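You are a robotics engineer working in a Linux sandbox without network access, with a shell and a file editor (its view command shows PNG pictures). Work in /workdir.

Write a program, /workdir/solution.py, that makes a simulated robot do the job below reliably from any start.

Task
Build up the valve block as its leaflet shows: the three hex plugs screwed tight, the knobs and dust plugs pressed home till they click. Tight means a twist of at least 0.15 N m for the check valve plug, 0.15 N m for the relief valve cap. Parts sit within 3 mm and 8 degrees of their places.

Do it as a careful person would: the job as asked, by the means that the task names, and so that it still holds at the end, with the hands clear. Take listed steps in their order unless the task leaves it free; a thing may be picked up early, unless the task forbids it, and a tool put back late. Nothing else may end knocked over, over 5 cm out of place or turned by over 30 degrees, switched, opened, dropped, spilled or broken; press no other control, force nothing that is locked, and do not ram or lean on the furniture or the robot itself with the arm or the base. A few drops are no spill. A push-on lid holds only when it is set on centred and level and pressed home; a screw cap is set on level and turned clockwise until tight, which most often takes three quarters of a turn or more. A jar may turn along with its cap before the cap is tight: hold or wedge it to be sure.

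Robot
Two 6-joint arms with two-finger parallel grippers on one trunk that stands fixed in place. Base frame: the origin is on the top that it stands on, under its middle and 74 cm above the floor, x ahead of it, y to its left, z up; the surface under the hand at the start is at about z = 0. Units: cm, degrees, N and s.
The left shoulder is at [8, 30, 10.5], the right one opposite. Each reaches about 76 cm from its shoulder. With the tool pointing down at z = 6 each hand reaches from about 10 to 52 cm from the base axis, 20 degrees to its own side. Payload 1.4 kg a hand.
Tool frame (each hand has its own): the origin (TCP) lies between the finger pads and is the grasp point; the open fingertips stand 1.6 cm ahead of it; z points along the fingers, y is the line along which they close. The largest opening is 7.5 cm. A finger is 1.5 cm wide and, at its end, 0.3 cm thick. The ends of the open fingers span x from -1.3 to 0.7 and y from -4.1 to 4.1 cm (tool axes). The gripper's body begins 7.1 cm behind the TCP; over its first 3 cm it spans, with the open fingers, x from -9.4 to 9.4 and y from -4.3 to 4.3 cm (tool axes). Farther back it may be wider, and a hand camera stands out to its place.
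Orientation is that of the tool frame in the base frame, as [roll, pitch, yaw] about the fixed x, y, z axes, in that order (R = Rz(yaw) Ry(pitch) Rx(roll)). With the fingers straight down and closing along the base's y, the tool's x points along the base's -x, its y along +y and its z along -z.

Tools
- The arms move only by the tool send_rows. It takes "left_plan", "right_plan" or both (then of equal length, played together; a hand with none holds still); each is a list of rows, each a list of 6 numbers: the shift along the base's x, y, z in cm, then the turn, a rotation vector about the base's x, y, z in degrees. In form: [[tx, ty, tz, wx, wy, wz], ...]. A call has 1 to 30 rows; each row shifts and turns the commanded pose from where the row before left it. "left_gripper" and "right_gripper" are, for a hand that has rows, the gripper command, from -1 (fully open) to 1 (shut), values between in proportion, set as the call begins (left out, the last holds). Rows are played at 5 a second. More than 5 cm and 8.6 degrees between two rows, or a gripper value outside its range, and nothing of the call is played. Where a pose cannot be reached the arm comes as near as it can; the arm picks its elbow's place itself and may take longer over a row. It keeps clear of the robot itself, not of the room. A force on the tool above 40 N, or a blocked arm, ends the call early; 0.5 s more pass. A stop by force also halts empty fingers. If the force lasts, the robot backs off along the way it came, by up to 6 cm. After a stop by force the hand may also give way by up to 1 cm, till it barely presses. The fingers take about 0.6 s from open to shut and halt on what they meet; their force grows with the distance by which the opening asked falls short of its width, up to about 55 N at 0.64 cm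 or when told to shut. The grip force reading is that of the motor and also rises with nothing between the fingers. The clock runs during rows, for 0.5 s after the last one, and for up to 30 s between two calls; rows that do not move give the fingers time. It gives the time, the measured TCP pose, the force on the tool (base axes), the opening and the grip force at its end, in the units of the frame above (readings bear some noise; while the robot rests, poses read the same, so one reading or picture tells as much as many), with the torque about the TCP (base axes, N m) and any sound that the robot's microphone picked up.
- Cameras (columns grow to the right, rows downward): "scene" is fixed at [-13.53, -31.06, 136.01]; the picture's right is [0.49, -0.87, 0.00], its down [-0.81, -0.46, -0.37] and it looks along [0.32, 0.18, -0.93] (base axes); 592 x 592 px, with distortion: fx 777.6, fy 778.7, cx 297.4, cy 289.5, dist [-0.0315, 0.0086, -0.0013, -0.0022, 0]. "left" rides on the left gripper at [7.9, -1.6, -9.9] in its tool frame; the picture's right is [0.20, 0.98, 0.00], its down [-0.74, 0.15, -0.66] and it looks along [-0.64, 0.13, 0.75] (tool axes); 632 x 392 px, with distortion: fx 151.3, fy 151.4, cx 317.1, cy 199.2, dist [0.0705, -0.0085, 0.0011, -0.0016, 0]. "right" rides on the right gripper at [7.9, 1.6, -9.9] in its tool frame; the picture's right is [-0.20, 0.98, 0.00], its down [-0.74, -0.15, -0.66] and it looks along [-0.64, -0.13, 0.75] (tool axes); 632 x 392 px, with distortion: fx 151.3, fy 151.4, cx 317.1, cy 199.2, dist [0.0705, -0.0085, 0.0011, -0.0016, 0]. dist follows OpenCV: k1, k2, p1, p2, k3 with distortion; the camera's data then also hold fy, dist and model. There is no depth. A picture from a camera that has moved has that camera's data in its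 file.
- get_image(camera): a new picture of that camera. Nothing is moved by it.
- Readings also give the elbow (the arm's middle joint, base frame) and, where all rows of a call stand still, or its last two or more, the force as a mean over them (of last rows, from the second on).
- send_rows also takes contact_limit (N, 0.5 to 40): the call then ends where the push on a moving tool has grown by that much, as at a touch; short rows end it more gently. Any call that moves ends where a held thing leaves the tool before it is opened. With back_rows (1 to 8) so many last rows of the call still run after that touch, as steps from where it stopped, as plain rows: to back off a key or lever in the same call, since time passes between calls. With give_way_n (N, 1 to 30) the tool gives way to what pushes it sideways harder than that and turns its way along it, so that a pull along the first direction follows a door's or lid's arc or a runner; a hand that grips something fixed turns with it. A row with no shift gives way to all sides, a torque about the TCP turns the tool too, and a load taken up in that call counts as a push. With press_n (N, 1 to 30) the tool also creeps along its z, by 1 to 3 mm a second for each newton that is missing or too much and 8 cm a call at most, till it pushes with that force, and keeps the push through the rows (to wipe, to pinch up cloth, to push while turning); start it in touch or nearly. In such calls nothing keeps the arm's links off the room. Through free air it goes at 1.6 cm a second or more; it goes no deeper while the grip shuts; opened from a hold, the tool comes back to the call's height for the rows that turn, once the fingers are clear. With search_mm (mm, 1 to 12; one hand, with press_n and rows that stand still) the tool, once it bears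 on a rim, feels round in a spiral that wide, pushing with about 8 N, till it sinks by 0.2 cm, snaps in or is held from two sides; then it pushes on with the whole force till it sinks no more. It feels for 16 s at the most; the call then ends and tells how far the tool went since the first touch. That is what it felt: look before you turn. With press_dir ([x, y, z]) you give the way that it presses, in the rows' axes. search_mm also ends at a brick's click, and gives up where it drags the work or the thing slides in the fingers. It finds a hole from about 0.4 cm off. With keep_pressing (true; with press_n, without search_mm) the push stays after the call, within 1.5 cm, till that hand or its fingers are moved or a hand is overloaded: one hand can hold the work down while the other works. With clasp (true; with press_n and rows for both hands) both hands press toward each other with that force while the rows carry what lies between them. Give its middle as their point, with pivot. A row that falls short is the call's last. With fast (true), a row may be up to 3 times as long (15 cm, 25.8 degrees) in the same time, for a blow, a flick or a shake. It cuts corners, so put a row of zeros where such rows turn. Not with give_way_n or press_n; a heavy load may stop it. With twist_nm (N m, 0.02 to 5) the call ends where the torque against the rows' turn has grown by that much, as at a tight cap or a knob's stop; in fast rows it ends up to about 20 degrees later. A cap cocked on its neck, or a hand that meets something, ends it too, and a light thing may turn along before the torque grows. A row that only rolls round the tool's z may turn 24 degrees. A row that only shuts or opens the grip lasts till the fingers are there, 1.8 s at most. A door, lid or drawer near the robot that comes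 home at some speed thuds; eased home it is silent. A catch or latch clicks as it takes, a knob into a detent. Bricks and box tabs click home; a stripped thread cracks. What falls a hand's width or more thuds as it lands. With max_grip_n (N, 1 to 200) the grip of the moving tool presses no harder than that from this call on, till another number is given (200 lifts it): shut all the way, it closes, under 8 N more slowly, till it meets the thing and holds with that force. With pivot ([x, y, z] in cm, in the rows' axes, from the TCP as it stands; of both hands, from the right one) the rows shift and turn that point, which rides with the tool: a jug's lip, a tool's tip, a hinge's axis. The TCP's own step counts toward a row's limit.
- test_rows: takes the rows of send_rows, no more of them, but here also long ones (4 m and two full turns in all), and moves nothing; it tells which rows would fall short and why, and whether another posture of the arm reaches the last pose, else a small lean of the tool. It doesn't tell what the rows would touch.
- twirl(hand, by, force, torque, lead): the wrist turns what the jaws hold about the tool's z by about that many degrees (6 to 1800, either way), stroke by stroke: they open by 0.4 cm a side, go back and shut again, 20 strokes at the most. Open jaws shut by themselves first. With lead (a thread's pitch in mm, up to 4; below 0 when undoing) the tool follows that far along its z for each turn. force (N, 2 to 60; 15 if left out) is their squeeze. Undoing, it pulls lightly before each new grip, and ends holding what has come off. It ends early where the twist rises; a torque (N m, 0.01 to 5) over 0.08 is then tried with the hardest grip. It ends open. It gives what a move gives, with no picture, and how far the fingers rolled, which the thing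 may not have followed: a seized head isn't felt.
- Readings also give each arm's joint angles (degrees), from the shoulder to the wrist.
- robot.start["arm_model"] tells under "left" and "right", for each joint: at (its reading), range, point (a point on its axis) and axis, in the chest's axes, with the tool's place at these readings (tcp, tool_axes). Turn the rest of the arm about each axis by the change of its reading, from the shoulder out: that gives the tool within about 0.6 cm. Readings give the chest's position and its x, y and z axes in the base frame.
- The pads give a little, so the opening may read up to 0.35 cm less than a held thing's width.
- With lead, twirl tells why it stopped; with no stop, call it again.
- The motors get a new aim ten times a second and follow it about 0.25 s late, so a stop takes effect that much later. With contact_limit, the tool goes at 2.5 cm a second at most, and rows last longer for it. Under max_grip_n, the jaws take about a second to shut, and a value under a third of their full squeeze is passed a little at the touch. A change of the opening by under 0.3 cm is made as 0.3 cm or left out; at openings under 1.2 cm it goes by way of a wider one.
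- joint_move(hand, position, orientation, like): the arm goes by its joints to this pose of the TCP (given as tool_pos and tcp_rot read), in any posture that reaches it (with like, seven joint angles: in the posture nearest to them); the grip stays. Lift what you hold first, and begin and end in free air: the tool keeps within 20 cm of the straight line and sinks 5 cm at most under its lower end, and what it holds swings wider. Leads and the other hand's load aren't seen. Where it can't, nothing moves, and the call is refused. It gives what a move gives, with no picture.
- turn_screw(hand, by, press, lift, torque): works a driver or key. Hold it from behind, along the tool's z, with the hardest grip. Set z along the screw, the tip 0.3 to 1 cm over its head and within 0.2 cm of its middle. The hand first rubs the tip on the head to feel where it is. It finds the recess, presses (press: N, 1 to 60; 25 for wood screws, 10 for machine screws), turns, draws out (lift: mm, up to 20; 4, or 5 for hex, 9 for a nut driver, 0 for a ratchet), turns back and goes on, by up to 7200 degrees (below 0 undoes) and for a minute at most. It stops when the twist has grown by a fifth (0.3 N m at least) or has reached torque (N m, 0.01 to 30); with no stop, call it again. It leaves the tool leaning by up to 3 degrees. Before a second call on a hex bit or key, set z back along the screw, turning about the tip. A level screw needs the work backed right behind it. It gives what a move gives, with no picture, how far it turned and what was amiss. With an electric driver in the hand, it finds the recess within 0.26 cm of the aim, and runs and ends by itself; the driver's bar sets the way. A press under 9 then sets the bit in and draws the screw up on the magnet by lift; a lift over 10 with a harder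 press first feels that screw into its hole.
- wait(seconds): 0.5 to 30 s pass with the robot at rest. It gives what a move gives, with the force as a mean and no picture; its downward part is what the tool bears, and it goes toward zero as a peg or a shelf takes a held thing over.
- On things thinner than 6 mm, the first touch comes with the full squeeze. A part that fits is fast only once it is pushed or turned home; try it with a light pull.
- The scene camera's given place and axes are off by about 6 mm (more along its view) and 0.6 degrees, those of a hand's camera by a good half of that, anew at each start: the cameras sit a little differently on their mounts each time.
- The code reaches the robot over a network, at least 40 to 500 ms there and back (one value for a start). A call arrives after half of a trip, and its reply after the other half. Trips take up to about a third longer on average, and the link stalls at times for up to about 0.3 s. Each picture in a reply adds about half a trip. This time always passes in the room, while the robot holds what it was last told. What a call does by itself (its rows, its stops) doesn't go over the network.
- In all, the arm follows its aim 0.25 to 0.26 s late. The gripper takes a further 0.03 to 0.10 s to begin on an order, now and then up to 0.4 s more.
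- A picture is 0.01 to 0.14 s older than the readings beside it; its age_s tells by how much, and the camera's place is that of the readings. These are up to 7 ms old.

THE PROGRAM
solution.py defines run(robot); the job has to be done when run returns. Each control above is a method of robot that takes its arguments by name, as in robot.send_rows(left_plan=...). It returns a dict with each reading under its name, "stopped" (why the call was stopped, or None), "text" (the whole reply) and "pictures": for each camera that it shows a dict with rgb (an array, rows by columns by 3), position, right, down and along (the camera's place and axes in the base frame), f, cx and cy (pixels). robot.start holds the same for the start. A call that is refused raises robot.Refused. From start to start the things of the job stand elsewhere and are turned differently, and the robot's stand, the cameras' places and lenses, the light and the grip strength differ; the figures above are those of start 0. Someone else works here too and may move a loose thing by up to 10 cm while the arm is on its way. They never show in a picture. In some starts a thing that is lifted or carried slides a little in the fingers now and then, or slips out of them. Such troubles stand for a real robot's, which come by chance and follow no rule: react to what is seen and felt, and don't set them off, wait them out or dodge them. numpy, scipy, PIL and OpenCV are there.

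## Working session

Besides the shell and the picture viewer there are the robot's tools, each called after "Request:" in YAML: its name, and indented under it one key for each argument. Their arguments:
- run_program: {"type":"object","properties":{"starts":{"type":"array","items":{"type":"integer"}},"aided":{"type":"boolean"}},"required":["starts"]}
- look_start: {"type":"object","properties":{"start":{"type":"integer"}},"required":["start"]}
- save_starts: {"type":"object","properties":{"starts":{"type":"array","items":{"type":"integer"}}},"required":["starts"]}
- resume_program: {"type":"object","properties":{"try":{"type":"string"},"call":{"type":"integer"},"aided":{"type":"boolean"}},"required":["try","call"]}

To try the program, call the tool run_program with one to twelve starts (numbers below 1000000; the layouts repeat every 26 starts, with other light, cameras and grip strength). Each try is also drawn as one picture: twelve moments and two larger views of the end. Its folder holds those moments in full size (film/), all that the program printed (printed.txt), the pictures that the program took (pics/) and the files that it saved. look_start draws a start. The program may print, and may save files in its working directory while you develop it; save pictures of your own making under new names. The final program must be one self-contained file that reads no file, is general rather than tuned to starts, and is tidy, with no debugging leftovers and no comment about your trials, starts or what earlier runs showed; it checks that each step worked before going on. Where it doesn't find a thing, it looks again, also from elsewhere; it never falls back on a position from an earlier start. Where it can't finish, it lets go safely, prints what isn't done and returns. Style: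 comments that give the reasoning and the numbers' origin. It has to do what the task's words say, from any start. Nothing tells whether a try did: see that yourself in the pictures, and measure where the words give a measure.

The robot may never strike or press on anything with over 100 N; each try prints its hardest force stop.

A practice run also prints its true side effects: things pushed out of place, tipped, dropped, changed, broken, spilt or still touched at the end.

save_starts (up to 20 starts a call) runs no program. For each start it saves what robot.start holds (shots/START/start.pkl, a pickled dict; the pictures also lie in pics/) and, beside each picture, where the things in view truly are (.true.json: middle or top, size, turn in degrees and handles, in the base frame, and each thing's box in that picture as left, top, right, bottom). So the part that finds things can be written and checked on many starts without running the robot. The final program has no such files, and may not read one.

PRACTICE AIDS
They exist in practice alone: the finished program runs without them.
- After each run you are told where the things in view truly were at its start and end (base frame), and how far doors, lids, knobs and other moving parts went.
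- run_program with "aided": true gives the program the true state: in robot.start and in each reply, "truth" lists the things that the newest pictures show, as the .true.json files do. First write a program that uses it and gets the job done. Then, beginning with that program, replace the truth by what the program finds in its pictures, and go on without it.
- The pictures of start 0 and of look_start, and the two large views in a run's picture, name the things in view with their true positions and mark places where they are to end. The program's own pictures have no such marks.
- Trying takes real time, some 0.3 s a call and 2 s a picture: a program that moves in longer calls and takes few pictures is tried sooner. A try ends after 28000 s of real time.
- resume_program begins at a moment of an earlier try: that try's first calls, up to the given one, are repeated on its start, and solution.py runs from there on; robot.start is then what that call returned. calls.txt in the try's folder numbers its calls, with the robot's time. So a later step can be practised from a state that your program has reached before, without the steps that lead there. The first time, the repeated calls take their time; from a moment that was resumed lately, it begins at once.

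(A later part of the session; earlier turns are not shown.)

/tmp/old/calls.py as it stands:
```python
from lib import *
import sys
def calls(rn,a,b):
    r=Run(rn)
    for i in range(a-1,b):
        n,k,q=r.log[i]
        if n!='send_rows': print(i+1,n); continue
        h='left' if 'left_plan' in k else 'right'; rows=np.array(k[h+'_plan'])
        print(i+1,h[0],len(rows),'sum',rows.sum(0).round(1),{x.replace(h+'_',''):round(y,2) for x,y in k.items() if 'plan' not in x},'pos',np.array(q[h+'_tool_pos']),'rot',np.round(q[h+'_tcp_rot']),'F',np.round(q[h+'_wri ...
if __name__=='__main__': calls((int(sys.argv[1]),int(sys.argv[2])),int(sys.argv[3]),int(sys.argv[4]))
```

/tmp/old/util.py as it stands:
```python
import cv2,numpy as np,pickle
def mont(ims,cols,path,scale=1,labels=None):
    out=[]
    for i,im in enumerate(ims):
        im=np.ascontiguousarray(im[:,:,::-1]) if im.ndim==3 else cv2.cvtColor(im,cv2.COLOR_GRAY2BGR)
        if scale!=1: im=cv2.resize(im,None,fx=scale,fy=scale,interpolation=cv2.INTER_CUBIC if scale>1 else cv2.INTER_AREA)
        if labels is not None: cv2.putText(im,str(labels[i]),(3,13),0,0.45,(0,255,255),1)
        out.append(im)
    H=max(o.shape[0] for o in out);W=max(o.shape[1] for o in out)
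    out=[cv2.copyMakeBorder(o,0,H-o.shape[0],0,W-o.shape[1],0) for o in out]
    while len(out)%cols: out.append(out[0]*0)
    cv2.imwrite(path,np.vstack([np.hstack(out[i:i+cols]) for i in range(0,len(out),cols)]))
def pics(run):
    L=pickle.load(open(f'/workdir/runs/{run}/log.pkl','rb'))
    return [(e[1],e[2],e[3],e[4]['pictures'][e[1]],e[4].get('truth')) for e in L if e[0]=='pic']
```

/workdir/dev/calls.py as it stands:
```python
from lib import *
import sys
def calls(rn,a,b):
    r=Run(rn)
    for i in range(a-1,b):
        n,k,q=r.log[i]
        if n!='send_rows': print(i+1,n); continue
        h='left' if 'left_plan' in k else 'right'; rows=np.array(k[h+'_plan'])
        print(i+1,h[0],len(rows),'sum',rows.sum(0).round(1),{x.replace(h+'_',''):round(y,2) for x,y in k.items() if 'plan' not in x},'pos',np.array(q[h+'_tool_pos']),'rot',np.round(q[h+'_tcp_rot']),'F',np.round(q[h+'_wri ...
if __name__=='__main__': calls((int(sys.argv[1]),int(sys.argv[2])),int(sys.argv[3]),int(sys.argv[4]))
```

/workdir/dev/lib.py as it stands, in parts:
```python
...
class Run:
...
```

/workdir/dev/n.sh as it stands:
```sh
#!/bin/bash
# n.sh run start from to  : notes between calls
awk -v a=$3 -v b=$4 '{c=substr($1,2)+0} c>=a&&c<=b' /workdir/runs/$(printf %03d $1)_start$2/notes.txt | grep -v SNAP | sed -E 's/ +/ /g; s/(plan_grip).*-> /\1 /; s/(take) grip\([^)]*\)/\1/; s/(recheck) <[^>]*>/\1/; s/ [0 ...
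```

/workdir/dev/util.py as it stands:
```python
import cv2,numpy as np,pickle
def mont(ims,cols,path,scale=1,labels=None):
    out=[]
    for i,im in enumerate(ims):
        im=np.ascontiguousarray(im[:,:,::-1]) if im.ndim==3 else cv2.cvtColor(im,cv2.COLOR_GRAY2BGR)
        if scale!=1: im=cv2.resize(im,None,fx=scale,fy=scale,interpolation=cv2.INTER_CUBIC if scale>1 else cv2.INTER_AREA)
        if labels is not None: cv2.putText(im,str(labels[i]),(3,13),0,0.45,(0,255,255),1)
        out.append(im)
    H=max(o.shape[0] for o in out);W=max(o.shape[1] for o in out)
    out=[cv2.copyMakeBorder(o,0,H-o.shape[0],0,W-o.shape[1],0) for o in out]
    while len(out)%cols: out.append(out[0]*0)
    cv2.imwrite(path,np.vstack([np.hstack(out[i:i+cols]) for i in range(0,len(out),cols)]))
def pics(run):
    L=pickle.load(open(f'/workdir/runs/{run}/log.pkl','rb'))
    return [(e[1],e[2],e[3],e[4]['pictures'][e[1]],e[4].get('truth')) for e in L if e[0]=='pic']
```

```bash
cd /workdir/dev; python calls.py 33 182 70 83 | cut -c1-220; W=200 ./n.sh 33 182 66 100 | grep -v "^.*<.*>$" | head -12;  W=200 ./n.sh 33 182 925 965;  python calls.py 33 182 938 947 | cut -c1-220
```

```text
70 get_image
71 l 12 sum [ -5.6  19.4  16.8   1.2 -21.4  62.1] {} pos [20.9  38.36 23.23] rot [-179.   23. -145.] F [ 0.  0. -2.] w 3.56  
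72 r 30 sum [  2.1  55.4 -14.9 -36.4 -37.  148.1] {'gripper': -1.0} pos [24.99 25.8   7.67] rot [-152.   -4.   -9.] F [-2. -4. -2.] w 7.49  
73 r 3 sum [0. 0. 0. 0. 0. 0.] {'gripper': -1.0} pos [25.07 26.11  7.87] rot [-151.   -4.   -9.] F [-0. -1. -0.] w 7.49  
74 get_image
75 r 22 sum [  4.4  -7.7  -0.4  15.8  43.9 -93.5] {'gripper': -1.0} pos [28.83 19.23  7.89] rot [-175.   26. -112.] F [-3. -6. -2.] w 7.49  
76 get_image
77 r 21 sum [ -6.4 -47.4  15.3  -0.4   6.2 -52.5] {} pos [ 23.22 -28.32  22.53] rot [-178.   22. -167.] F [-0.  0.  2.] w 7.49  
78 l 16 sum [  5.5 -19.2 -17.4  -1.4  22.3 -62.4] {'gripper': 0.04} pos [26.2  19.27  6.8 ] rot [-179.    0.  154.] F [-0.  0.  1.] w 3.56  
79 get_image
80 l 2 sum [-1.2  3.6  0.4  0.5 -2.5  0.9] {'gripper': -0.17} pos [24.95 22.41  6.68] rot [-180.    1.  155.] F [ 1. -0.  1.] w 4.45  
81 l 6 sum [-0.3 -0.4 -3.   0.   1.8 -0.8] {'gripper': -0.17} pos [24.9  22.36  5.87] rot [180.   1. 154.] F [ 1. -1. 21.] w 4.42  
82 l 3 sum [ 0.2  0.   1.3  0.2 -0.4  0.8] {} pos [24.91 22.39  5.94] rot [180.   1. 154.] F [-1. -1. 11.] w 4.45  
83 l 4 sum [0. 0. 0. 0. 0. 0.] {'gripper': -0.32} pos [24.8  22.24  5.99] rot [-180.    1.  154.] F [ 0. -1.  9.] w 4.94  
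[68 p31] block [26.09 -0.29 6.5 ] able ['left', 'right'] cpu 38
[68 p31] FIT [relief poppet +0.0] cpu 38
[70 p32] recheck pic32 -> <relief poppet [26.59 19.32 2.7 ] t0 g3.1 m0.58> | truth-belief [ 0.11 -0.02 -0. ] tilt 0 DOUBT
[74 p33] look_at <relief poppet [26.59 19.32 2.7 ] t0 g3.1 m0.58> pic32 -> pic33 | 
[76 p34] look_at <relief poppet [26.59 19.32 2.7 ] t0 g3.1 m0.58> pic32 pic33 -> pic34 | 
[76 p34] recheck pic32 pic33 pic34 -> <relief poppet [26.59 19.34 2.7 ] t0 g3.8 m0.71> | truth-belief [ 0.11 -0.04 0. ] tilt 0 DOUBT
[76 p34] examine <relief poppet [26.59 19.32 2.7 ] t0 g3.1 m0.58> pic32 -> None | 
[79 p35] recheck pic35 -> <relief poppet [26.51 19.38 2.7 ] t0 g3.8 m0.71> | truth-belief [ 0.19 -0.08 0. ] tilt 0 DOUBT
[82 p35] !! touch Trouble the fingers did not find the bench
[82 p35] RECOVER
[84 p35] FIT [relief poppet +0.0] cpu 43
[86 p36] recheck pic36 -> <relief poppet [26.49 19.34 2.7 ] t0 g3.7 m0.70> | truth-belief [ 0.21 -0.04 -0. ] tilt 0 DOUBT
[926 p139] find_hole <spool knob [37.61 14.06 1.25] t0 g3.9 m0.74> pic139 pic29 pic7 pic14 -> False | [0. 0. 1.]
[926 p139] recheck pic139 -> <spool knob [37.65 14.18 1.25] t0 g3.9 m0.74> | truth-belief [ 0.05 -0.18 0.05] tilt 0 DOUBT
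[929 p140] look_at <spool knob [37.65 14.18 1.25] t0 g3.9 m0.74> pic139 -> pic140 | 
[933 p141] look_at <spool knob [37.65 14.18 1.25] t0 g3.9 m0.74> pic139 pic140 -> pic141 | 
[933 p141] find_hole <spool knob [37.75 14.18 1.25] t0 g3.3 m0.63> pic139 pic140 pic141 pic139 pic29 pic7 -> False | [0. 0. 1.]
[933 p141] recheck pic139 pic140 pic141 -> <spool knob [37.63 14.18 1.25] t0 g3.3 m0.63> | truth-belief [ 0.07 -0.18 0.05] tilt 0 DOUBT
[933 p141] examine <spool knob [37.65 14.18 1.25] t0 g3.9 m0.74> pic139 -> None | 
[935 p142] find_hole <spool knob [37.63 14.18 1.25] t0 g4.0 m0.75> pic142 pic139 pic139 pic140 -> False | [0. 0. 1.]
[935 p142] recheck pic142 -> <spool knob [37.55 14.1 1.25] t0 g4.0 m0.75> | truth-belief [ 0.15 -0.1 0.05] tilt 0 DOUBT
[943 p142] touch grip(left tilt 0 op 4.1 direct True askew False risk 0.8 left 0 q [ 28. 31. 91. 59. 90. -12.]) -> 0.15715471792272578 | 
[945 p143] look <spool knob [37.67 13.99 1.25] t0 g3.7 m0.71> shift [ 0.05 -0.05 0. ] truth-belief [0.03 0.01 0.05] tilt 0
[946 p143] !! take Trouble something keeps the fingers from the spool knob
[946 p143] RECOVER
[948 p143] FIT [spool knob +3.3] cpu 99
[950 p144] find_hole <spool knob [37.67 14.19 1.25] t0 g4.0 m0.76> pic144 pic139 pic139 pic142 -> False | [0. 0. 1.]
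[950 p144] recheck pic144 -> <spool knob [37.75 14.23 1.25] t0 g4.0 m0.76> | truth-belief [-0.05 -0.23 0.05] tilt 0 DOUBT
[953 p145] look_at <spool knob [37.75 14.23 1.25] t0 g4.0 m0.76> pic144 -> pic145 | 
[956 p146] look_at <spool knob [37.75 14.23 1.25] t0 g4.0 m0.76> pic144 pic145 -> pic146 | 
[956 p146] find_hole <spool knob [37.75 14.23 1.25] t0 g3.8 m0.73> pic144 pic145 pic146 pic144 pic139 pic139 -> False | [0. 0. 1.]
[956 p146] recheck pic144 pic145 pic146 -> <spool knob [37.75 14.23 1.25] t0 g3.8 m0.73> | truth-belief [-0.05 -0.23 0.05] tilt 0 DOUBT
[956 p146] examine <spool knob [37.75 14.23 1.25] t0 g4.0 m0.76> pic144 -> None | 
[958 p147] find_hole <spool knob [37.75 14.23 1.25] t0 g3.8 m0.73> pic147 pic144 pic144 pic139 -> False | [0. 0. 1.]
[958 p147] recheck pic147 -> <spool knob [37.51 14.11 1.25] t0 g3.8 m0.73> | truth-belief [ 0.19 -0.11 0.05] tilt 0 DOUBT
938 l 4 sum [-0.2 -0.2 -2.5 -0.6  0.4  0.7] {'gripper': -0.3} pos [34.82  9.83  2.26] rot [-180.    0.  144.] F [-0. -0.  1.] w 4.89  
939 l 3 sum [ 0.   0.3 -0.7  0.3  0.4  0.5] {} pos [34.71 10.06  1.78] rot [-180.   -0.  145.] F [-1. -0.  0.] w 4.89  
940 l 3 sum [-0.   0.  -0.4  0.   0.   0. ] {} pos [34.79  9.98  1.62] rot [-180.   -0.  145.] F [ 1. -0.  6.] w 4.89  
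941 l 4 sum [ 0.   0.  -0.4 -0.   0.  -0.7] {} pos [34.8   9.99  1.6 ] rot [-180.   -0.  145.] F [ 1. -1.  8.] w 4.89  
942 l 6 sum [ 0.5 -0.4  5.5 -1.2 -1.8  0.7] {} pos [34.76  9.95  4.17] rot [-180.   -1.  144.] F [-0.  0. -1.] w 4.89  
943 l 4 sum [ 2.2  4.6 -1.1 -0.1  1.  -0.4] {'gripper': -0.09} pos [37.27 14.52  4.18] rot [-180.   -0.  145.] F [ 2. -1. -0.] w 4.11  
944 l 4 sum [-0.1 -0.3 -1.7  1.   0.4 -0.8] {'gripper': -0.09} pos [37.44 14.24  3.48] rot [-180.    0.  144.] F [1. 1. 1.] w 4.11  
945 get_image
946 l 5 sum [ 0.1 -0.2 -1.3 -0.1 -0.3  1.2] {} pos [37.43 14.14  3.31] rot [180.   0. 144.] F [ 1. -1.  9.] w 4.11  
947 l 4 sum [0. 0. 0. 0. 0. 0.] {'gripper': -0.23} pos [37.36 14.08  3.29] rot [180.   0. 144.] F [-0. -2. 10.] w 4.6  
```

```bash
cd /workdir/dev; W=200 ./n.sh 33 187 660 690;  python calls.py 33 187 660 669 | cut -c1-220; W=200 ./n.sh 33 206 735 760;  python calls.py 33 206 738 745 | cut -c1-220
```

```text
[666 p110] STOP left stopped in row 4 (left hand): the held thing left the tool; the commanded pose is now the measured one []
[674 p110] is_tight left -> False | (0.03, 0.0)
[687 p110] is_tight left -> True | (0.37, 2.68)
[690 p111] tighten [check valve plug +6.6] -> True | pic111 truth [-0.2 0.03 0.05] tilt 0
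[690 p111] fit [check valve plug +6.6] -> None | pic111 truth [-0.2 0.03 0.05] tilt 0
[690 p111] FIT [check valve plug -6.6] cpu 101
660 l 17 sum [ 0.1  0.1  0.3 -3.7  4.9 59.7] {} pos [23.29  4.89  9.64] rot [-174.    0. -143.] F [ 0. -2.  1.] w 4.19  
661 l 4 sum [-0.6 -0.3  0.   0.1  1.9 -1.7] {} pos [23.01  4.73  9.66] rot [-174.   -1. -144.] F [ 0.  0. -1.] w 4.19  
662 l 7 sum [0. 0. 0. 0. 0. 0.] {'gripper': 1.0, 'max_grip_n': 20} pos [23.01  4.61  9.66] rot [-174.   -1. -144.] F [-0. -1.  0.] w 3.04  
663 l 8 sum [  0.5  -0.1  -0.4   2.9  -3.8 -30.2] {'twist_nm': 0.3} pos [23.41  4.66  9.48] rot [-174.    4. -172.] F [-2.  2. -1.] w 2.65  
664 l 10 sum [ -0.4  -0.3  -0.1   0.4  -1.2 -30. ] {'twist_nm': 0.3} pos [23.57  4.32  9.42] rot [-176.    6.  159.] F [ 0.  1. -1.] w 2.81  
665 l 4 sum [ 0.9 -0.4  0.1 -1.7 -1.2  0.4] {} pos [23.71  4.27  9.41] rot [-176.    6.  159.] F [-2.  2. -0.] w 2.81  
666 l 4 sum [-0.2  0.2  0.   0.6  0.3 -2. ] {} pos [24.88  4.17  9.46] rot [-177.    9.  155.] F [-0.  2. -2.] w 0.0 stopped in row 4 (le 
667 l 4 sum [-2.1  0.6 -0.9  2.3  4.7 -2.7] {} pos [24.77  4.11  9.45] rot [-177.    9.  154.] F [ 3. -0.  4.] w 0.0  
668 l 4 sum [-0.  -0.  -0.   0.  -0.1 -2. ] {} pos [24.76  4.09  9.44] rot [-177.    9.  152.] F [3. 0. 3.] w 0.0  
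669 l 4 sum [ 0.3 -0.4  0.4 -0.7 -0.7 -2. ] {} pos [24.77  4.08  9.45] rot [-177.    9.  150.] F [ 2.  2. -0.] w 0.0  
[738 p109] height -0.77 [ 23.71 -12.01 5.73] [1.0, 1.9, 7.9] 
[738 p109] lower right [check valve plug -6.6] -> None | 
[744 p110] !! tighten Trouble something keeps the fingers from the check valve plug's head
[744 p110] RECOVER
[746 p110] FIT [check valve plug -6.6] cpu 86
738 r 6 sum [ 0.  -0.1 -2.1  0.4  1.3  0.2] {} pos [ 24.15 -12.56   9.23] rot [-179.   -2. -139.] F [1. 2. 8.] w 2.67  
739 r 4 sum [0. 0. 0. 0. 0. 0.] {'gripper': 0.1} pos [ 24.08 -12.58   8.95] rot [-179.   -2. -139.] F [-0.  1.  4.] w 3.36  
740 r 6 sum [ 0.1  0.3  4.1  1.  -2.1 -0. ] {'max_grip_n': 200} pos [ 23.88 -12.7   11.69] rot [-179.   -2. -139.] F [-1. -1. -2.] w 3.36  
741 r 22 sum [-0.  -0.7 -1.4 -7.7 -6.4 95.5] {'gripper': -0.12} pos [ 24.24 -12.73  11.  ] rot [178.  -1. -44.] F [0. 1. 1.] w 4.17  
742 get_image
743 r 5 sum [ 0.   0.5 -2.6  0.1  0.8 -0.6] {} pos [ 23.84 -12.98  10.07] rot [178.  -1. -43.] F [-1.  0. 12.] w 4.14  
744 r 5 sum [ 0.1 -0.2 -0.1  0.4  0.5 -1.7] {} pos [ 23.9  -13.    10.03] rot [178.  -1. -44.] F [-2.  0. 12.] w 4.14  
745 r 4 sum [0. 0. 0. 0. 0. 0.] {'gripper': -0.24} pos [ 24.1  -12.73   8.92] rot [178.  -1. -44.] F [-1.  1. -0.] w 4.65  
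```

```bash
cd /workdir/dev; W=330 ./n.sh 33 206 955 975;  python calls.py 33 206 957 964 | cut -c1-220; W=330 ./n.sh 33 206 1010 1030;  W=330 ./n.sh 33 196 720 730
```

```text
[955 p129] find_hole <spool knob [38.86 15.65 3.05] t0 g3.5 m0.68> pic129 pic20 pic19 pic21 -> False | [0. 0. 1.]
[955 p129] recheck pic129 -> <spool knob [39.06 15.37 3.05] t0 g3.5 m0.68> | truth-belief [0.24 0.03 0.05] tilt 0 DOUBT
[958 p130] look_at <spool knob [39.06 15.37 3.05] t0 g3.5 m0.68> pic129 -> pic130 | 
[960 p131] look_at <spool knob [39.06 15.37 3.05] t0 g3.5 m0.68> pic129 pic130 -> pic131 | 
[960 p131] find_hole <spool knob [39.26 15.37 3.05] t0 g3.5 m0.67> pic129 pic130 pic131 pic129 pic20 pic19 -> False | [0. 0. 1.]
[960 p131] recheck pic129 pic130 pic131 -> <spool knob [39.06 15.37 3.05] t0 g3.5 m0.67> | truth-belief [0.24 0.03 0.05] tilt 0 DOUBT
[960 p131] examine <spool knob [39.06 15.37 3.05] t0 g3.5 m0.68> pic129 -> None | 
[961 p131] STOP right None ['right hand out of reach, approached as far as the arm can: row 23 (row 23: joint 4 at its end (1 is at the shoulder); short by 1.0 cm and 3.0 degrees)']
[962 p131] !! travel Trouble the right arm did not get there
[962 p131] RECOVER
[964 p131] FIT [spool knob +3.3] cpu 97
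[967 p132] find_hole <spool knob [39.06 15.37 3.05] t0 g3.8 m0.73> pic132 pic129 pic129 pic130 -> False | [0. 0. 1.]
[967 p132] recheck pic132 -> <spool knob [39.06 15.41 3.05] t0 g3.8 m0.73> | truth-belief [ 0.24 -0.01 0.05] tilt 0 DOUBT
[971 p133] look_at <spool knob [39.06 15.41 3.05] t0 g3.8 m0.73> pic132 -> pic133 | 
[974 p134] look_at <spool knob [39.06 15.41 3.05] t0 g3.8 m0.73> pic132 pic133 -> pic134 | 
[974 p134] find_hole <spool knob [39.16 15.31 3.05] t0 g3.7 m0.72> pic132 pic133 pic134 pic132 pic129 pic129 -> False | [0. 0. 1.]
[974 p134] recheck pic132 pic133 pic134 -> <spool knob [39.08 15.39 3.05] t0 g3.7 m0.72> | truth-belief [0.22 0.01 0.05] tilt 0 DOUBT
[974 p134] examine <spool knob [39.06 15.41 3.05] t0 g3.8 m0.73> pic132 -> None | 
957 r 23 sum [ 18.   44.7 -13.4 -13.  -16.6  81.5] {'gripper': -1.0} pos [39.59 15.46  9.73] rot [-158.   20.  -85.] F [-1. -1. -1.] w 7.5  
958 get_image
959 r 13 sum [  3.7   2.5   1.9 -11.3 -20.1  45.2] {'gripper': -1.0} pos [43.32 18.2   9.51] rot [-148.   -1.  -37.] F [3. 6. 2.] w 7.5  
960 get_image
961 r 24 sum [ -21.7  -46.7   12.3   25.2   30.6 -129.1] {} pos [ 22.85 -28.37  23.61] rot [-177.   20. -170.] F [0. 1. 0.] w 7.5  
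962 r 7 sum [ 7.7  3.   0.4 -5.2 -2.7 20.3] {} pos [ 29.68 -25.45  23.21] rot [-174.   19. -150.] F [-2. -1. -2.] w 7.5  
963 r 4 sum [0. 0. 0. 0. 0. 0.] {'gripper': -1.0} pos [ 29.72 -25.43  23.23] rot [-173.   19. -150.] F [-1. -1. -1.] w 7.5  
964 r 4 sum [-0.5  0.   1.2 -0.5  3.1 -2.1] {'max_grip_n': 200} pos [ 29.77 -25.19  24.68] rot [-174.   17. -151.] F [-2. -1. -3.] w 7.5  
[1010 p139] find_hole <spool knob [ 15.75 -34.35 1.25] t0 g3.4 m0.66> pic139 pic25 pic24 pic14 -> False | [0. 0. 1.]
[1010 p139] recheck pic139 -> <spool knob [ 15.75 -34.35 1.25] t0 g3.4 m0.66> | None DOUBT
[1012 p140] look_at <spool knob [ 15.75 -34.35 1.25] t0 g3.4 m0.66> pic139 -> pic140 | 
[1014 p141] look_at <spool knob [ 15.75 -34.35 1.25] t0 g3.4 m0.66> pic139 pic140 -> pic141 | 
[1014 p141] find_hole <spool knob [ 15.75 -34.35 1.25] t0 g3.7 m0.70> pic139 pic140 pic141 pic139 pic25 pic24 -> False | [0. 0. 1.]
[1014 p141] recheck pic139 pic140 pic141 -> <spool knob [ 15.75 -34.35 1.25] t0 g3.7 m0.70> | None DOUBT
[1014 p141] examine <spool knob [ 15.75 -34.35 1.25] t0 g3.4 m0.66> pic139 -> None | 
[1020 p141] STOP right None ["right hand out of reach, approached as far as the arm can: row 10 (row 10: the arm would meet the robot's body; short by 0.9 cm and 1.0 degrees)"]
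[1021 p141] !! travel Trouble the right arm did not get there
[1021 p141] RECOVER
[1023 p141] FIT [spool knob -3.3] cpu 110
[726 p118] is_tight left -> True | (0.47, 2.69)
[727 p118] STOP left None ["left hand out of reach, approached as far as the arm can: row 1 (row 1: the arm can't take that pose from this posture; short by 0.0 cm and 3.0 degrees)"]
[729 p119] tighten [check valve plug +6.6] -> True | pic119 truth [-0.08 -0.06 0.05] tilt 0
[729 p119] fit [check valve plug +6.6] -> None | pic119 truth [-0.08 -0.06 0.05] tilt 0
[729 p119] FIT [check valve plug -6.6] cpu 123
```

```bash
cd /workdir/dev; W=200 ./n.sh 33 186 900 1130 | grep -v "height\|look_at\|examine\|push"
```

```text
[903 p137] lower right [valve spool -3.3] -> None | 
[905 p137] fit [valve spool -3.3] -> None | pic137 truth [-0.06 -0.06 0. ] tilt 0
[905 p137] FIT [spool knob +3.3] cpu 100
[907 p138] find_hole <spool knob [44.73 5.09 1.25] t0 g3.7 m0.71> pic138 pic19 pic18 pic14 -> False | [0. 0. 1.]
[907 p138] recheck pic138 -> <spool knob [44.81 5.01 1.25] t0 g3.7 m0.71> | truth-belief [-0.21 -0.01 0.15] tilt 52 DOUBT
[914 p140] find_hole <spool knob [44.81 5.01 1.25] t0 g3.9 m0.75> pic138 pic139 pic140 pic138 pic19 pic18 -> False | [0. 0. 1.]
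[914 p140] recheck pic138 pic139 pic140 -> <spool knob [44.81 5.01 1.25] t0 g3.9 m0.75> | truth-belief [-0.21 -0.01 0.15] tilt 52 DOUBT
[916 p141] find_hole <spool knob [44.91 5.11 1.25] t0 g4.0 m0.77> pic141 pic138 pic138 pic139 -> False | [0. 0. 1.]
[916 p141] recheck pic141 -> <spool knob [44.99 5.19 1.25] t0 g4.0 m0.77> | truth-belief [-0.39 -0.19 0.15] tilt 52 DOUBT
[922 p141] touch grip(right tilt 24 op 4.1 direct True askew False risk 1.1 left 0 q [42. 47. 64. 45. 91. 2.]) -> 0.10114952287028815 | 
[924 p142] look <spool knob [44.9 5.17 1.25] t0 g4.2 m0.80> shift [-0.21 -0.11 0. ] truth-belief [-0.3 -0.17 0.15] tilt 52
[934 p143] in_hand right pic143 -> <spool knob [-0.26 -0. 1.25] t156 g2.7 m0.61> | shift [-0.29 0. 0.13]
[934 p143] take <spool knob [44.9 5.17 1.25] t0 g4.0 m0.77> pic141 -> None | pic143 w 2.81 truth-belief(tool) [ 0.53 -0.05 -0.37] tilt 54
[937 p144] in_hand right pic144 0.85 -> <spool knob [-0.27 -0. 1.26] t156 g3.4 m0.76> | shift [-0.01 -0. 0. ]
[937 p144] hover right [spool knob +3.3] -> | pic144 w 2.81 truth-belief(tool) [ 0.43 -0.04 -0.38] tilt 54 local [-0.11 -0.05 -0.02]
[998 p144] !! lower Trouble the spool knob does not go in
[998 p144] RECOVER
[999 p144] plan_rest right [spool knob +3.3] -> [ 28.37 -19.9 8.58] <spool knob [ 28.87 -20.77 7.42] t110 g0.0 m0.00> | 
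[1012 p145] set_down right [spool knob +3.3] -> <spool knob [ 28.87 -20.77 7.42] t110 g2.0 m2.00> | 
[1012 p145] FIT [spool knob +3.3] cpu 110
[1014 p146] find_hole <spool knob [ 28.54 -20.43 7.42] t110 g2.9 m0.56> pic146 -> False | [ 0.47 -0.82 -0.34]
[1014 p146] recheck pic146 -> <spool knob [ 28.54 -20.35 7.42] t110 g2.9 m0.56> | truth-belief [ 0.16 -0.25 0.08] tilt 69 DOUBT
[1018 p148] find_hole <spool knob [ 28.67 -20.55 7.42] t110 g2.9 m0.57> pic146 pic147 pic148 pic146 -> False | [ 0.47 -0.82 -0.34]
[1018 p148] recheck pic146 pic147 pic148 -> <spool knob [ 28.55 -20.39 7.42] t110 g2.9 m0.57> | truth-belief [ 0.15 -0.21 0.08] tilt 69 DOUBT
[1020 p149] find_hole <spool knob [ 28.55 -20.26 7.42] t110 g3.4 m0.67> pic149 pic147 pic146 pic148 -> False | [ 0.47 -0.82 -0.34]
[1020 p149] recheck pic149 -> <spool knob [ 28.51 -20.18 7.42] t110 g3.4 m0.67> | truth-belief [ 0.19 -0.42 0.08] tilt 69 DOUBT
[1022 p150] look <spool knob [ 28.51 -20.13 7.42] t110 g3.0 m0.64> shift [0. 0.05 0. ] truth-belief [ 0.19 -0.47 0.08] tilt 69
[1026 p151] in_hand right pic151 -> <spool knob [-0.02 -0.02 1.5 ] t113 g2.3 m0.53> | shift [-0.28 -0. 0.26]
[1026 p151] take <spool knob [ 28.51 -20.13 7.42] t110 g3.4 m0.67> pic149 -> None | pic151 w 2.79 truth-belief(tool) [ 0.65 0.03 -0.74] tilt 68
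[1026 p151] plan_rest right [spool knob +3.3] -> [ 28.03 -19.99 8.66] <spool knob [ 28.86 -20.66 7.61] t23 g0.0 m0.00> | 
[1037 p152] set_down right [spool knob +3.3] -> <spool knob [ 28.86 -20.66 7.61] t23 g2.0 m2.00> | 
[1040 p153] find_hole <spool knob [ 28.92 -20.59 7.61] t23 g3.1 m0.60> pic153 -> False | [ 0.38 -0.11 0.92]
[1040 p153] recheck pic153 -> <spool knob [ 28.88 -20.59 7.61] t23 g3.1 m0.60> | truth-belief [-0.18 -0.11 -0.01] tilt 101 DOUBT
[1044 p155] find_hole <spool knob [ 29.02 -20.66 7.61] t23 g3.0 m0.58> pic153 pic154 pic155 pic153 -> False | [ 0.38 -0.11 0.92]
[1044 p155] recheck pic153 pic154 pic155 -> <spool knob [ 28.9 -20.62 7.61] t23 g3.0 m0.58> | truth-belief [-0.2 -0.08 -0.01] tilt 101 DOUBT
[1046 p156] find_hole <spool knob [ 28.9 -20.55 7.61] t23 g3.2 m0.62> pic156 pic155 pic153 pic154 -> False | [ 0.38 -0.11 0.92]
[1046 p156] recheck pic156 -> <spool knob [ 28.86 -20.59 7.61] t23 g3.2 m0.62> | truth-belief [-0.16 -0.11 -0.01] tilt 101 DOUBT
[1048 p157] look <spool knob [ 28.96 -20.65 7.61] t23 g3.0 m0.57> shift [ 0.11 -0.05 0. ] truth-belief [-0.26 -0.05 -0.01] tilt 101
[1055 p158] in_hand right pic158 -> <spool knob [-0.05 0. 1.09] t157 g1.7 m0.40> | shift [-0.02 0. -0. ]
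[1055 p158] take <spool knob [ 28.96 -20.65 7.61] t23 g3.2 m0.62> pic156 -> None | pic158 w 2.77 truth-belief(tool) [ 0.2 -0.16 0.09] tilt 101
[1055 p158] plan_rest right [spool knob +3.3] -> [ 38.53 -22.14 2.29] <spool knob [ 39. -22.13 1.25] t0 g0.0 m0.00> | 
[1063 p158] set_down right [spool knob +3.3] -> <spool knob [ 39. -22.13 1.25] t0 g2.0 m2.00> | 
[1065 p159] find_hole <spool knob [ 37.98 -23.14 1.24] t173 g2.0 m0.38> pic159 -> True | [-0.1 -0.07 -0.99]
[1065 p159] recheck pic159 -> <spool knob [ 37.54 -23.42 1.24] t173 g2.0 m0.38> | truth-belief [0.16 0.02 0.06] tilt 180
[1067 p160] find_hole <spool knob [ 37.48 -24.38 1.24] t167 g2.7 m0.52> pic160 pic159 -> True | [-0.08 -0.21 -0.97]
[1067 p160] recheck pic160 -> <spool knob [ 37.76 -23.78 1.24] t167 g2.7 m0.52> | truth-belief [-0.06 0.38 0.06] tilt 180
[1073 p160] touch grip(right tilt 43 op 4.1 direct False askew False risk 0.7 left 86 q [ -5. 18. 112. 55. 47. -97.]) -> 0.03007105960365379 | 
[1075 p161] look <spool knob [ 37.51 -24.23 1.24] t167 g2.7 m0.53> shift [-0.27 -0.53 0. ] truth-belief [0.19 0.83 0.06] tilt 180
[1083 p162] in_hand right pic162 -> <spool knob [-0.35 0.01 1.77] t55 g1.3 m0.36> | shift [-0.51 -0. 0.48]
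[1083 p162] take <spool knob [ 37.51 -24.23 1.24] t167 g2.7 m0.52> pic160 -> None | pic162 w 2.45 truth-belief(tool) [-0.1 -0.09 0.08] tilt 178
[1083 p162] plan_rest right [spool knob +3.3] -> [ 28.12 -20.08 8.98] <spool knob [ 28.9 -20.75 7.5 ] t79 g0.0 m0.00> | 
[1091 p163] set_down right [spool knob +3.3] -> <spool knob [ 28.9 -20.75 7.5 ] t79 g2.0 m2.00> | 
[1094 p164] find_hole <spool knob [ 28.64 -20.55 7.5 ] t79 g4.4 m0.86> pic164 -> False | [ 0.69 -0.69 0.2 ]
[1094 p164] recheck pic164 -> <spool knob [ 28.64 -20.55 7.5 ] t79 g4.4 m0.86> | truth-belief [ 0.06 -0.15 0. ] tilt 77 DOUBT
[1098 p166] find_hole <spool knob [ 28.77 -20.55 7.5 ] t79 g2.9 m0.55> pic164 pic165 pic166 pic164 -> False | [ 0.69 -0.69 0.2 ]
[1098 p166] recheck pic164 pic165 pic166 -> <spool knob [ 28.65 -20.55 7.5 ] t79 g2.9 m0.55> | truth-belief [ 0.05 -0.15 0. ] tilt 77 DOUBT
[1101 p167] find_hole <spool knob [ 28.65 -20.55 7.5 ] t79 g4.3 m0.85> pic167 pic166 pic165 pic164 -> False | [ 0.69 -0.69 0.2 ]
[1101 p167] recheck pic167 -> <spool knob [ 28.61 -20.55 7.5 ] t79 g4.3 m0.85> | truth-belief [ 0.09 -0.15 0. ] tilt 77 DOUBT
[1103 p168] look <spool knob [ 28.61 -20.55 7.5 ] t79 g4.3 m0.84> shift [0. 0. 0.] truth-belief [ 0.09 -0.15 0. ] tilt 77
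[1107 p169] in_hand right pic169 -> <spool knob [-0.23 -0.01 1.13] t125 g2.8 m0.69> | shift [-0.11 0. -0.05]
[1107 p169] take <spool knob [ 28.61 -20.55 7.5 ] t79 g4.3 m0.85> pic167 -> None | pic169 w 2.7 truth-belief(tool) [-0.01 -0.15 -0.1 ] tilt 77
[1107 p169] plan_rest right [spool knob +3.3] -> [ 38.52 -39.28 2.01] <spool knob [ 39. -40.13 1.25] t0 g0.0 m0.00> | 
[1116 p169] set_down right [spool knob +3.3] -> <spool knob [ 39. -40.13 1.25] t0 g2.0 m2.00> | 
[1118 p170] find_hole <spool knob [ 38.8 -39.63 1.25] t0 g4.4 m0.85> pic170 -> False | [0. 0. 1.]
[1118 p170] recheck pic170 -> <spool knob [ 38.84 -39.63 1.25] t0 g4.4 m0.85> | truth-belief [0.06 0.03 0.05] tilt 0 DOUBT
[1122 p172] find_hole <spool knob [ 38.84 -39.63 1.25] t0 g4.0 m0.77> pic170 pic171 pic172 pic170 -> False | [0. 0. 1.]
[1122 p172] recheck pic170 pic171 pic172 -> <spool knob [ 38.84 -39.63 1.25] t0 g4.0 m0.77> | truth-belief [0.06 0.03 0.05] tilt 0 DOUBT
[1124 p173] find_hole <spool knob [ 38.84 -39.63 1.25] t0 g4.0 m0.77> pic173 pic172 pic170 pic170 -> False | [0. 0. 1.]
[1124 p173] recheck pic173 -> <spool knob [ 38.92 -39.63 1.25] t0 g4.0 m0.77> | truth-belief [-0.02 0.03 0.05] tilt 0 DOUBT
[1130 p173] touch grip(right tilt 0 op 4.1 direct True askew False risk 0.8 left 0 q [-22. 26. 97. 57. 90. 48.]) -> 0.08264235536325741 | 
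```

```bash
cd /workdir/dev; export OMP_NUM_THREADS=1; cat trk.py; python trk.py 33 206 | head -40; cat > t1.py <<'E'
from lib import *
r=Run((33,206)); print(r.extra['offsets'])
for m in r.extra['moves']:
    if 955<m[1]<965 or 1016<m[1]<1023: print(m[0],m[1],m[2].round(1),'->',m[3][-1].round(1),'got',m[4].round(1),len(m[3]))
E
python t1.py
```

```text
from lib import *
import sys
def track(rn):
    """offset (cm, deg) of the tracked command from the one that the joints' trail suggests, after long free moves"""
    r=Run(rn); out={h:[] for h in r.arms}; C={}; Q={}
    for h,a in r.arms.items():
        a.shift=np.zeros(3); a.offsets=np.zeros(6); C[h]=[np.array(r.start[h+'_tool_pos']),rpy(r.start[h+'_tcp_rot'])]; Q[h]=a.raw.copy()
    for i,(n,k,q) in enumerate(r.log):
        if n!='send_rows': continue
        for h,a in r.arms.items():
            if h+'_plan' not in k: continue
            R=np.array(k[h+'_plan']); P=[C[h]]
            for row in R: P.append([P[-1][0]+row[:3],turn(row[3:])@P[-1][1]])
            C[h]=P[-1]; a.read(q)
            if q['stopped']: C[h]=[np.array(q[h+'_tool_pos']),rpy(q[h+'_tcp_rot'])]; continue
            if len(R)>5 and not np.any(R[-2:]) and np.abs(R[:,:3]).sum()>2.2 and abs(a.force[2])<3.5:
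                c=a.solve(*C[h],a.raw,margin=-20,rounds=5)[0]; m=np.flatnonzero(R.any(1))[-1]
                b=a.solve(*P[max(m-1,0)],c,margin=-20,rounds=8)[0]
                s=np.clip((c-b)/0.8,-1,1); p,A=a.pose(a.raw+s*Arm.PLAY)
                out[h].append((i+1,*(C[h][0]-p),*turn_of(C[h][1]@A.T)))
    return r,{h:np.array(v) for h,v in out.items()}
def jumps(v,w=5):
    x=v[:,1:4]; d=np.array([norm(np.median(x[i:i+w],0)-np.median(x[i-w:i],0)) if w<=i<=len(x)-w else 0 for i in range(len(x))]); J=[]
    while d.max()>0.55:
        i=d.argmax(); J.append((int(v[i-1,0]),int(v[i,0]),(np.median(v[i:i+w,1:],0)-np.median(v[i-w:i,1:],0)).round(1).tolist())); d[max(i-w,0):i+w]=0
    return sorted(J)
if __name__=='__main__':
  for s in map(int,sys.argv[2:]):
    r,o=track((int(sys.argv[1]),s))
    for h,v in o.items(): print(s,h,'first',np.median(v[:12,1:],0).round(1),'last',np.median(v[-12:,1:],0).round(1),'sd',np.diff(v[:,1:4],axis=0).std(0).round(2),[(a,b,c[:3]) for a,b,c in jumps(v,8)])
206 left first [ 0.  -0.   0.2 -0.1 -0.2  0. ] last [ 0.3 -0.   0.1 -0.2 -0.5 -0. ] sd [0.19 0.18 0.51] []
206 right first [ 0.1  0.1  0.1  0.1 -0.3 -0.1] last [-1.1  0.  -0.6  0.4 -0.  -2.1] sd [0.24 0.21 0.47] [(1009, 1011, [-1.3, -0.2, -0.9])]
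{'left': array([ 0.16,  0.83,  0.86,  1.28,  0.88, -0.49]), 'right': array([ 0.07,  0.62,  0.33, -2.45, -0.68,  0.9 ])}
left 956 [ 26.3  27.1  84.8  68.   89.4 -23.7] -> [-30. -25. 100.  84.  90.   0.] got [-30.3 -25.6 100.5  83.6  90.2  -0.5] 1
right 957 [  6.2 -25.5  99.3  84.7  90.5   0.5] -> [ 57.9  55.9  34.6  60.   95.7 -34.2] got [ 57.8  57.3  30.7  62.1  95.2 -34.2] 1
right 959 [ 57.8  57.3  30.7  62.1  95.3 -34.2] -> [ 57.6  53.5  41.   50.8  92.5 -86. ] got [ 57.4  55.   40.6  51.   92.5 -85.8] 1
right 961 [ 57.4  55.   40.6  51.   92.5 -85.8] -> [  6. -25. 100.  84.  90.   0.] got [  8.2 -23.9  97.2  84.5  91.4  -1.3] 1
right 962 [  8.2 -23.9  97.2  84.5  91.4  -1.3] -> [ 14.6 -11.7  90.1  78.5  90.4 -14.3] got [ 14.4  -9.9  89.3  79.4  90.9 -13.5] 2
right 964 [ 14.5  -9.9  89.3  79.3  90.9 -13.5] -> [ 14.9  -8.2  83.5  83.5  91.  -13.2] got [ 15.1  -6.7  82.7  84.2  91.3 -12.1] 2
right 1020 [ 11.3 -31.8 140.3  49.4  98.5 -69. ] -> [  3.6 -16.7 141.1  65.4  97.1 -35.8] got [  3.9 -16.5 139.9  66.6  98.3 -36. ] 2
right 1021 [  3.9 -16.5 139.9  66.6  98.3 -36. ] -> [  8.4 -25.9 138.3  59.   98.6 -52. ] got [  8.6 -25.3 137.6  58.9  97.8 -50.2] 17
```

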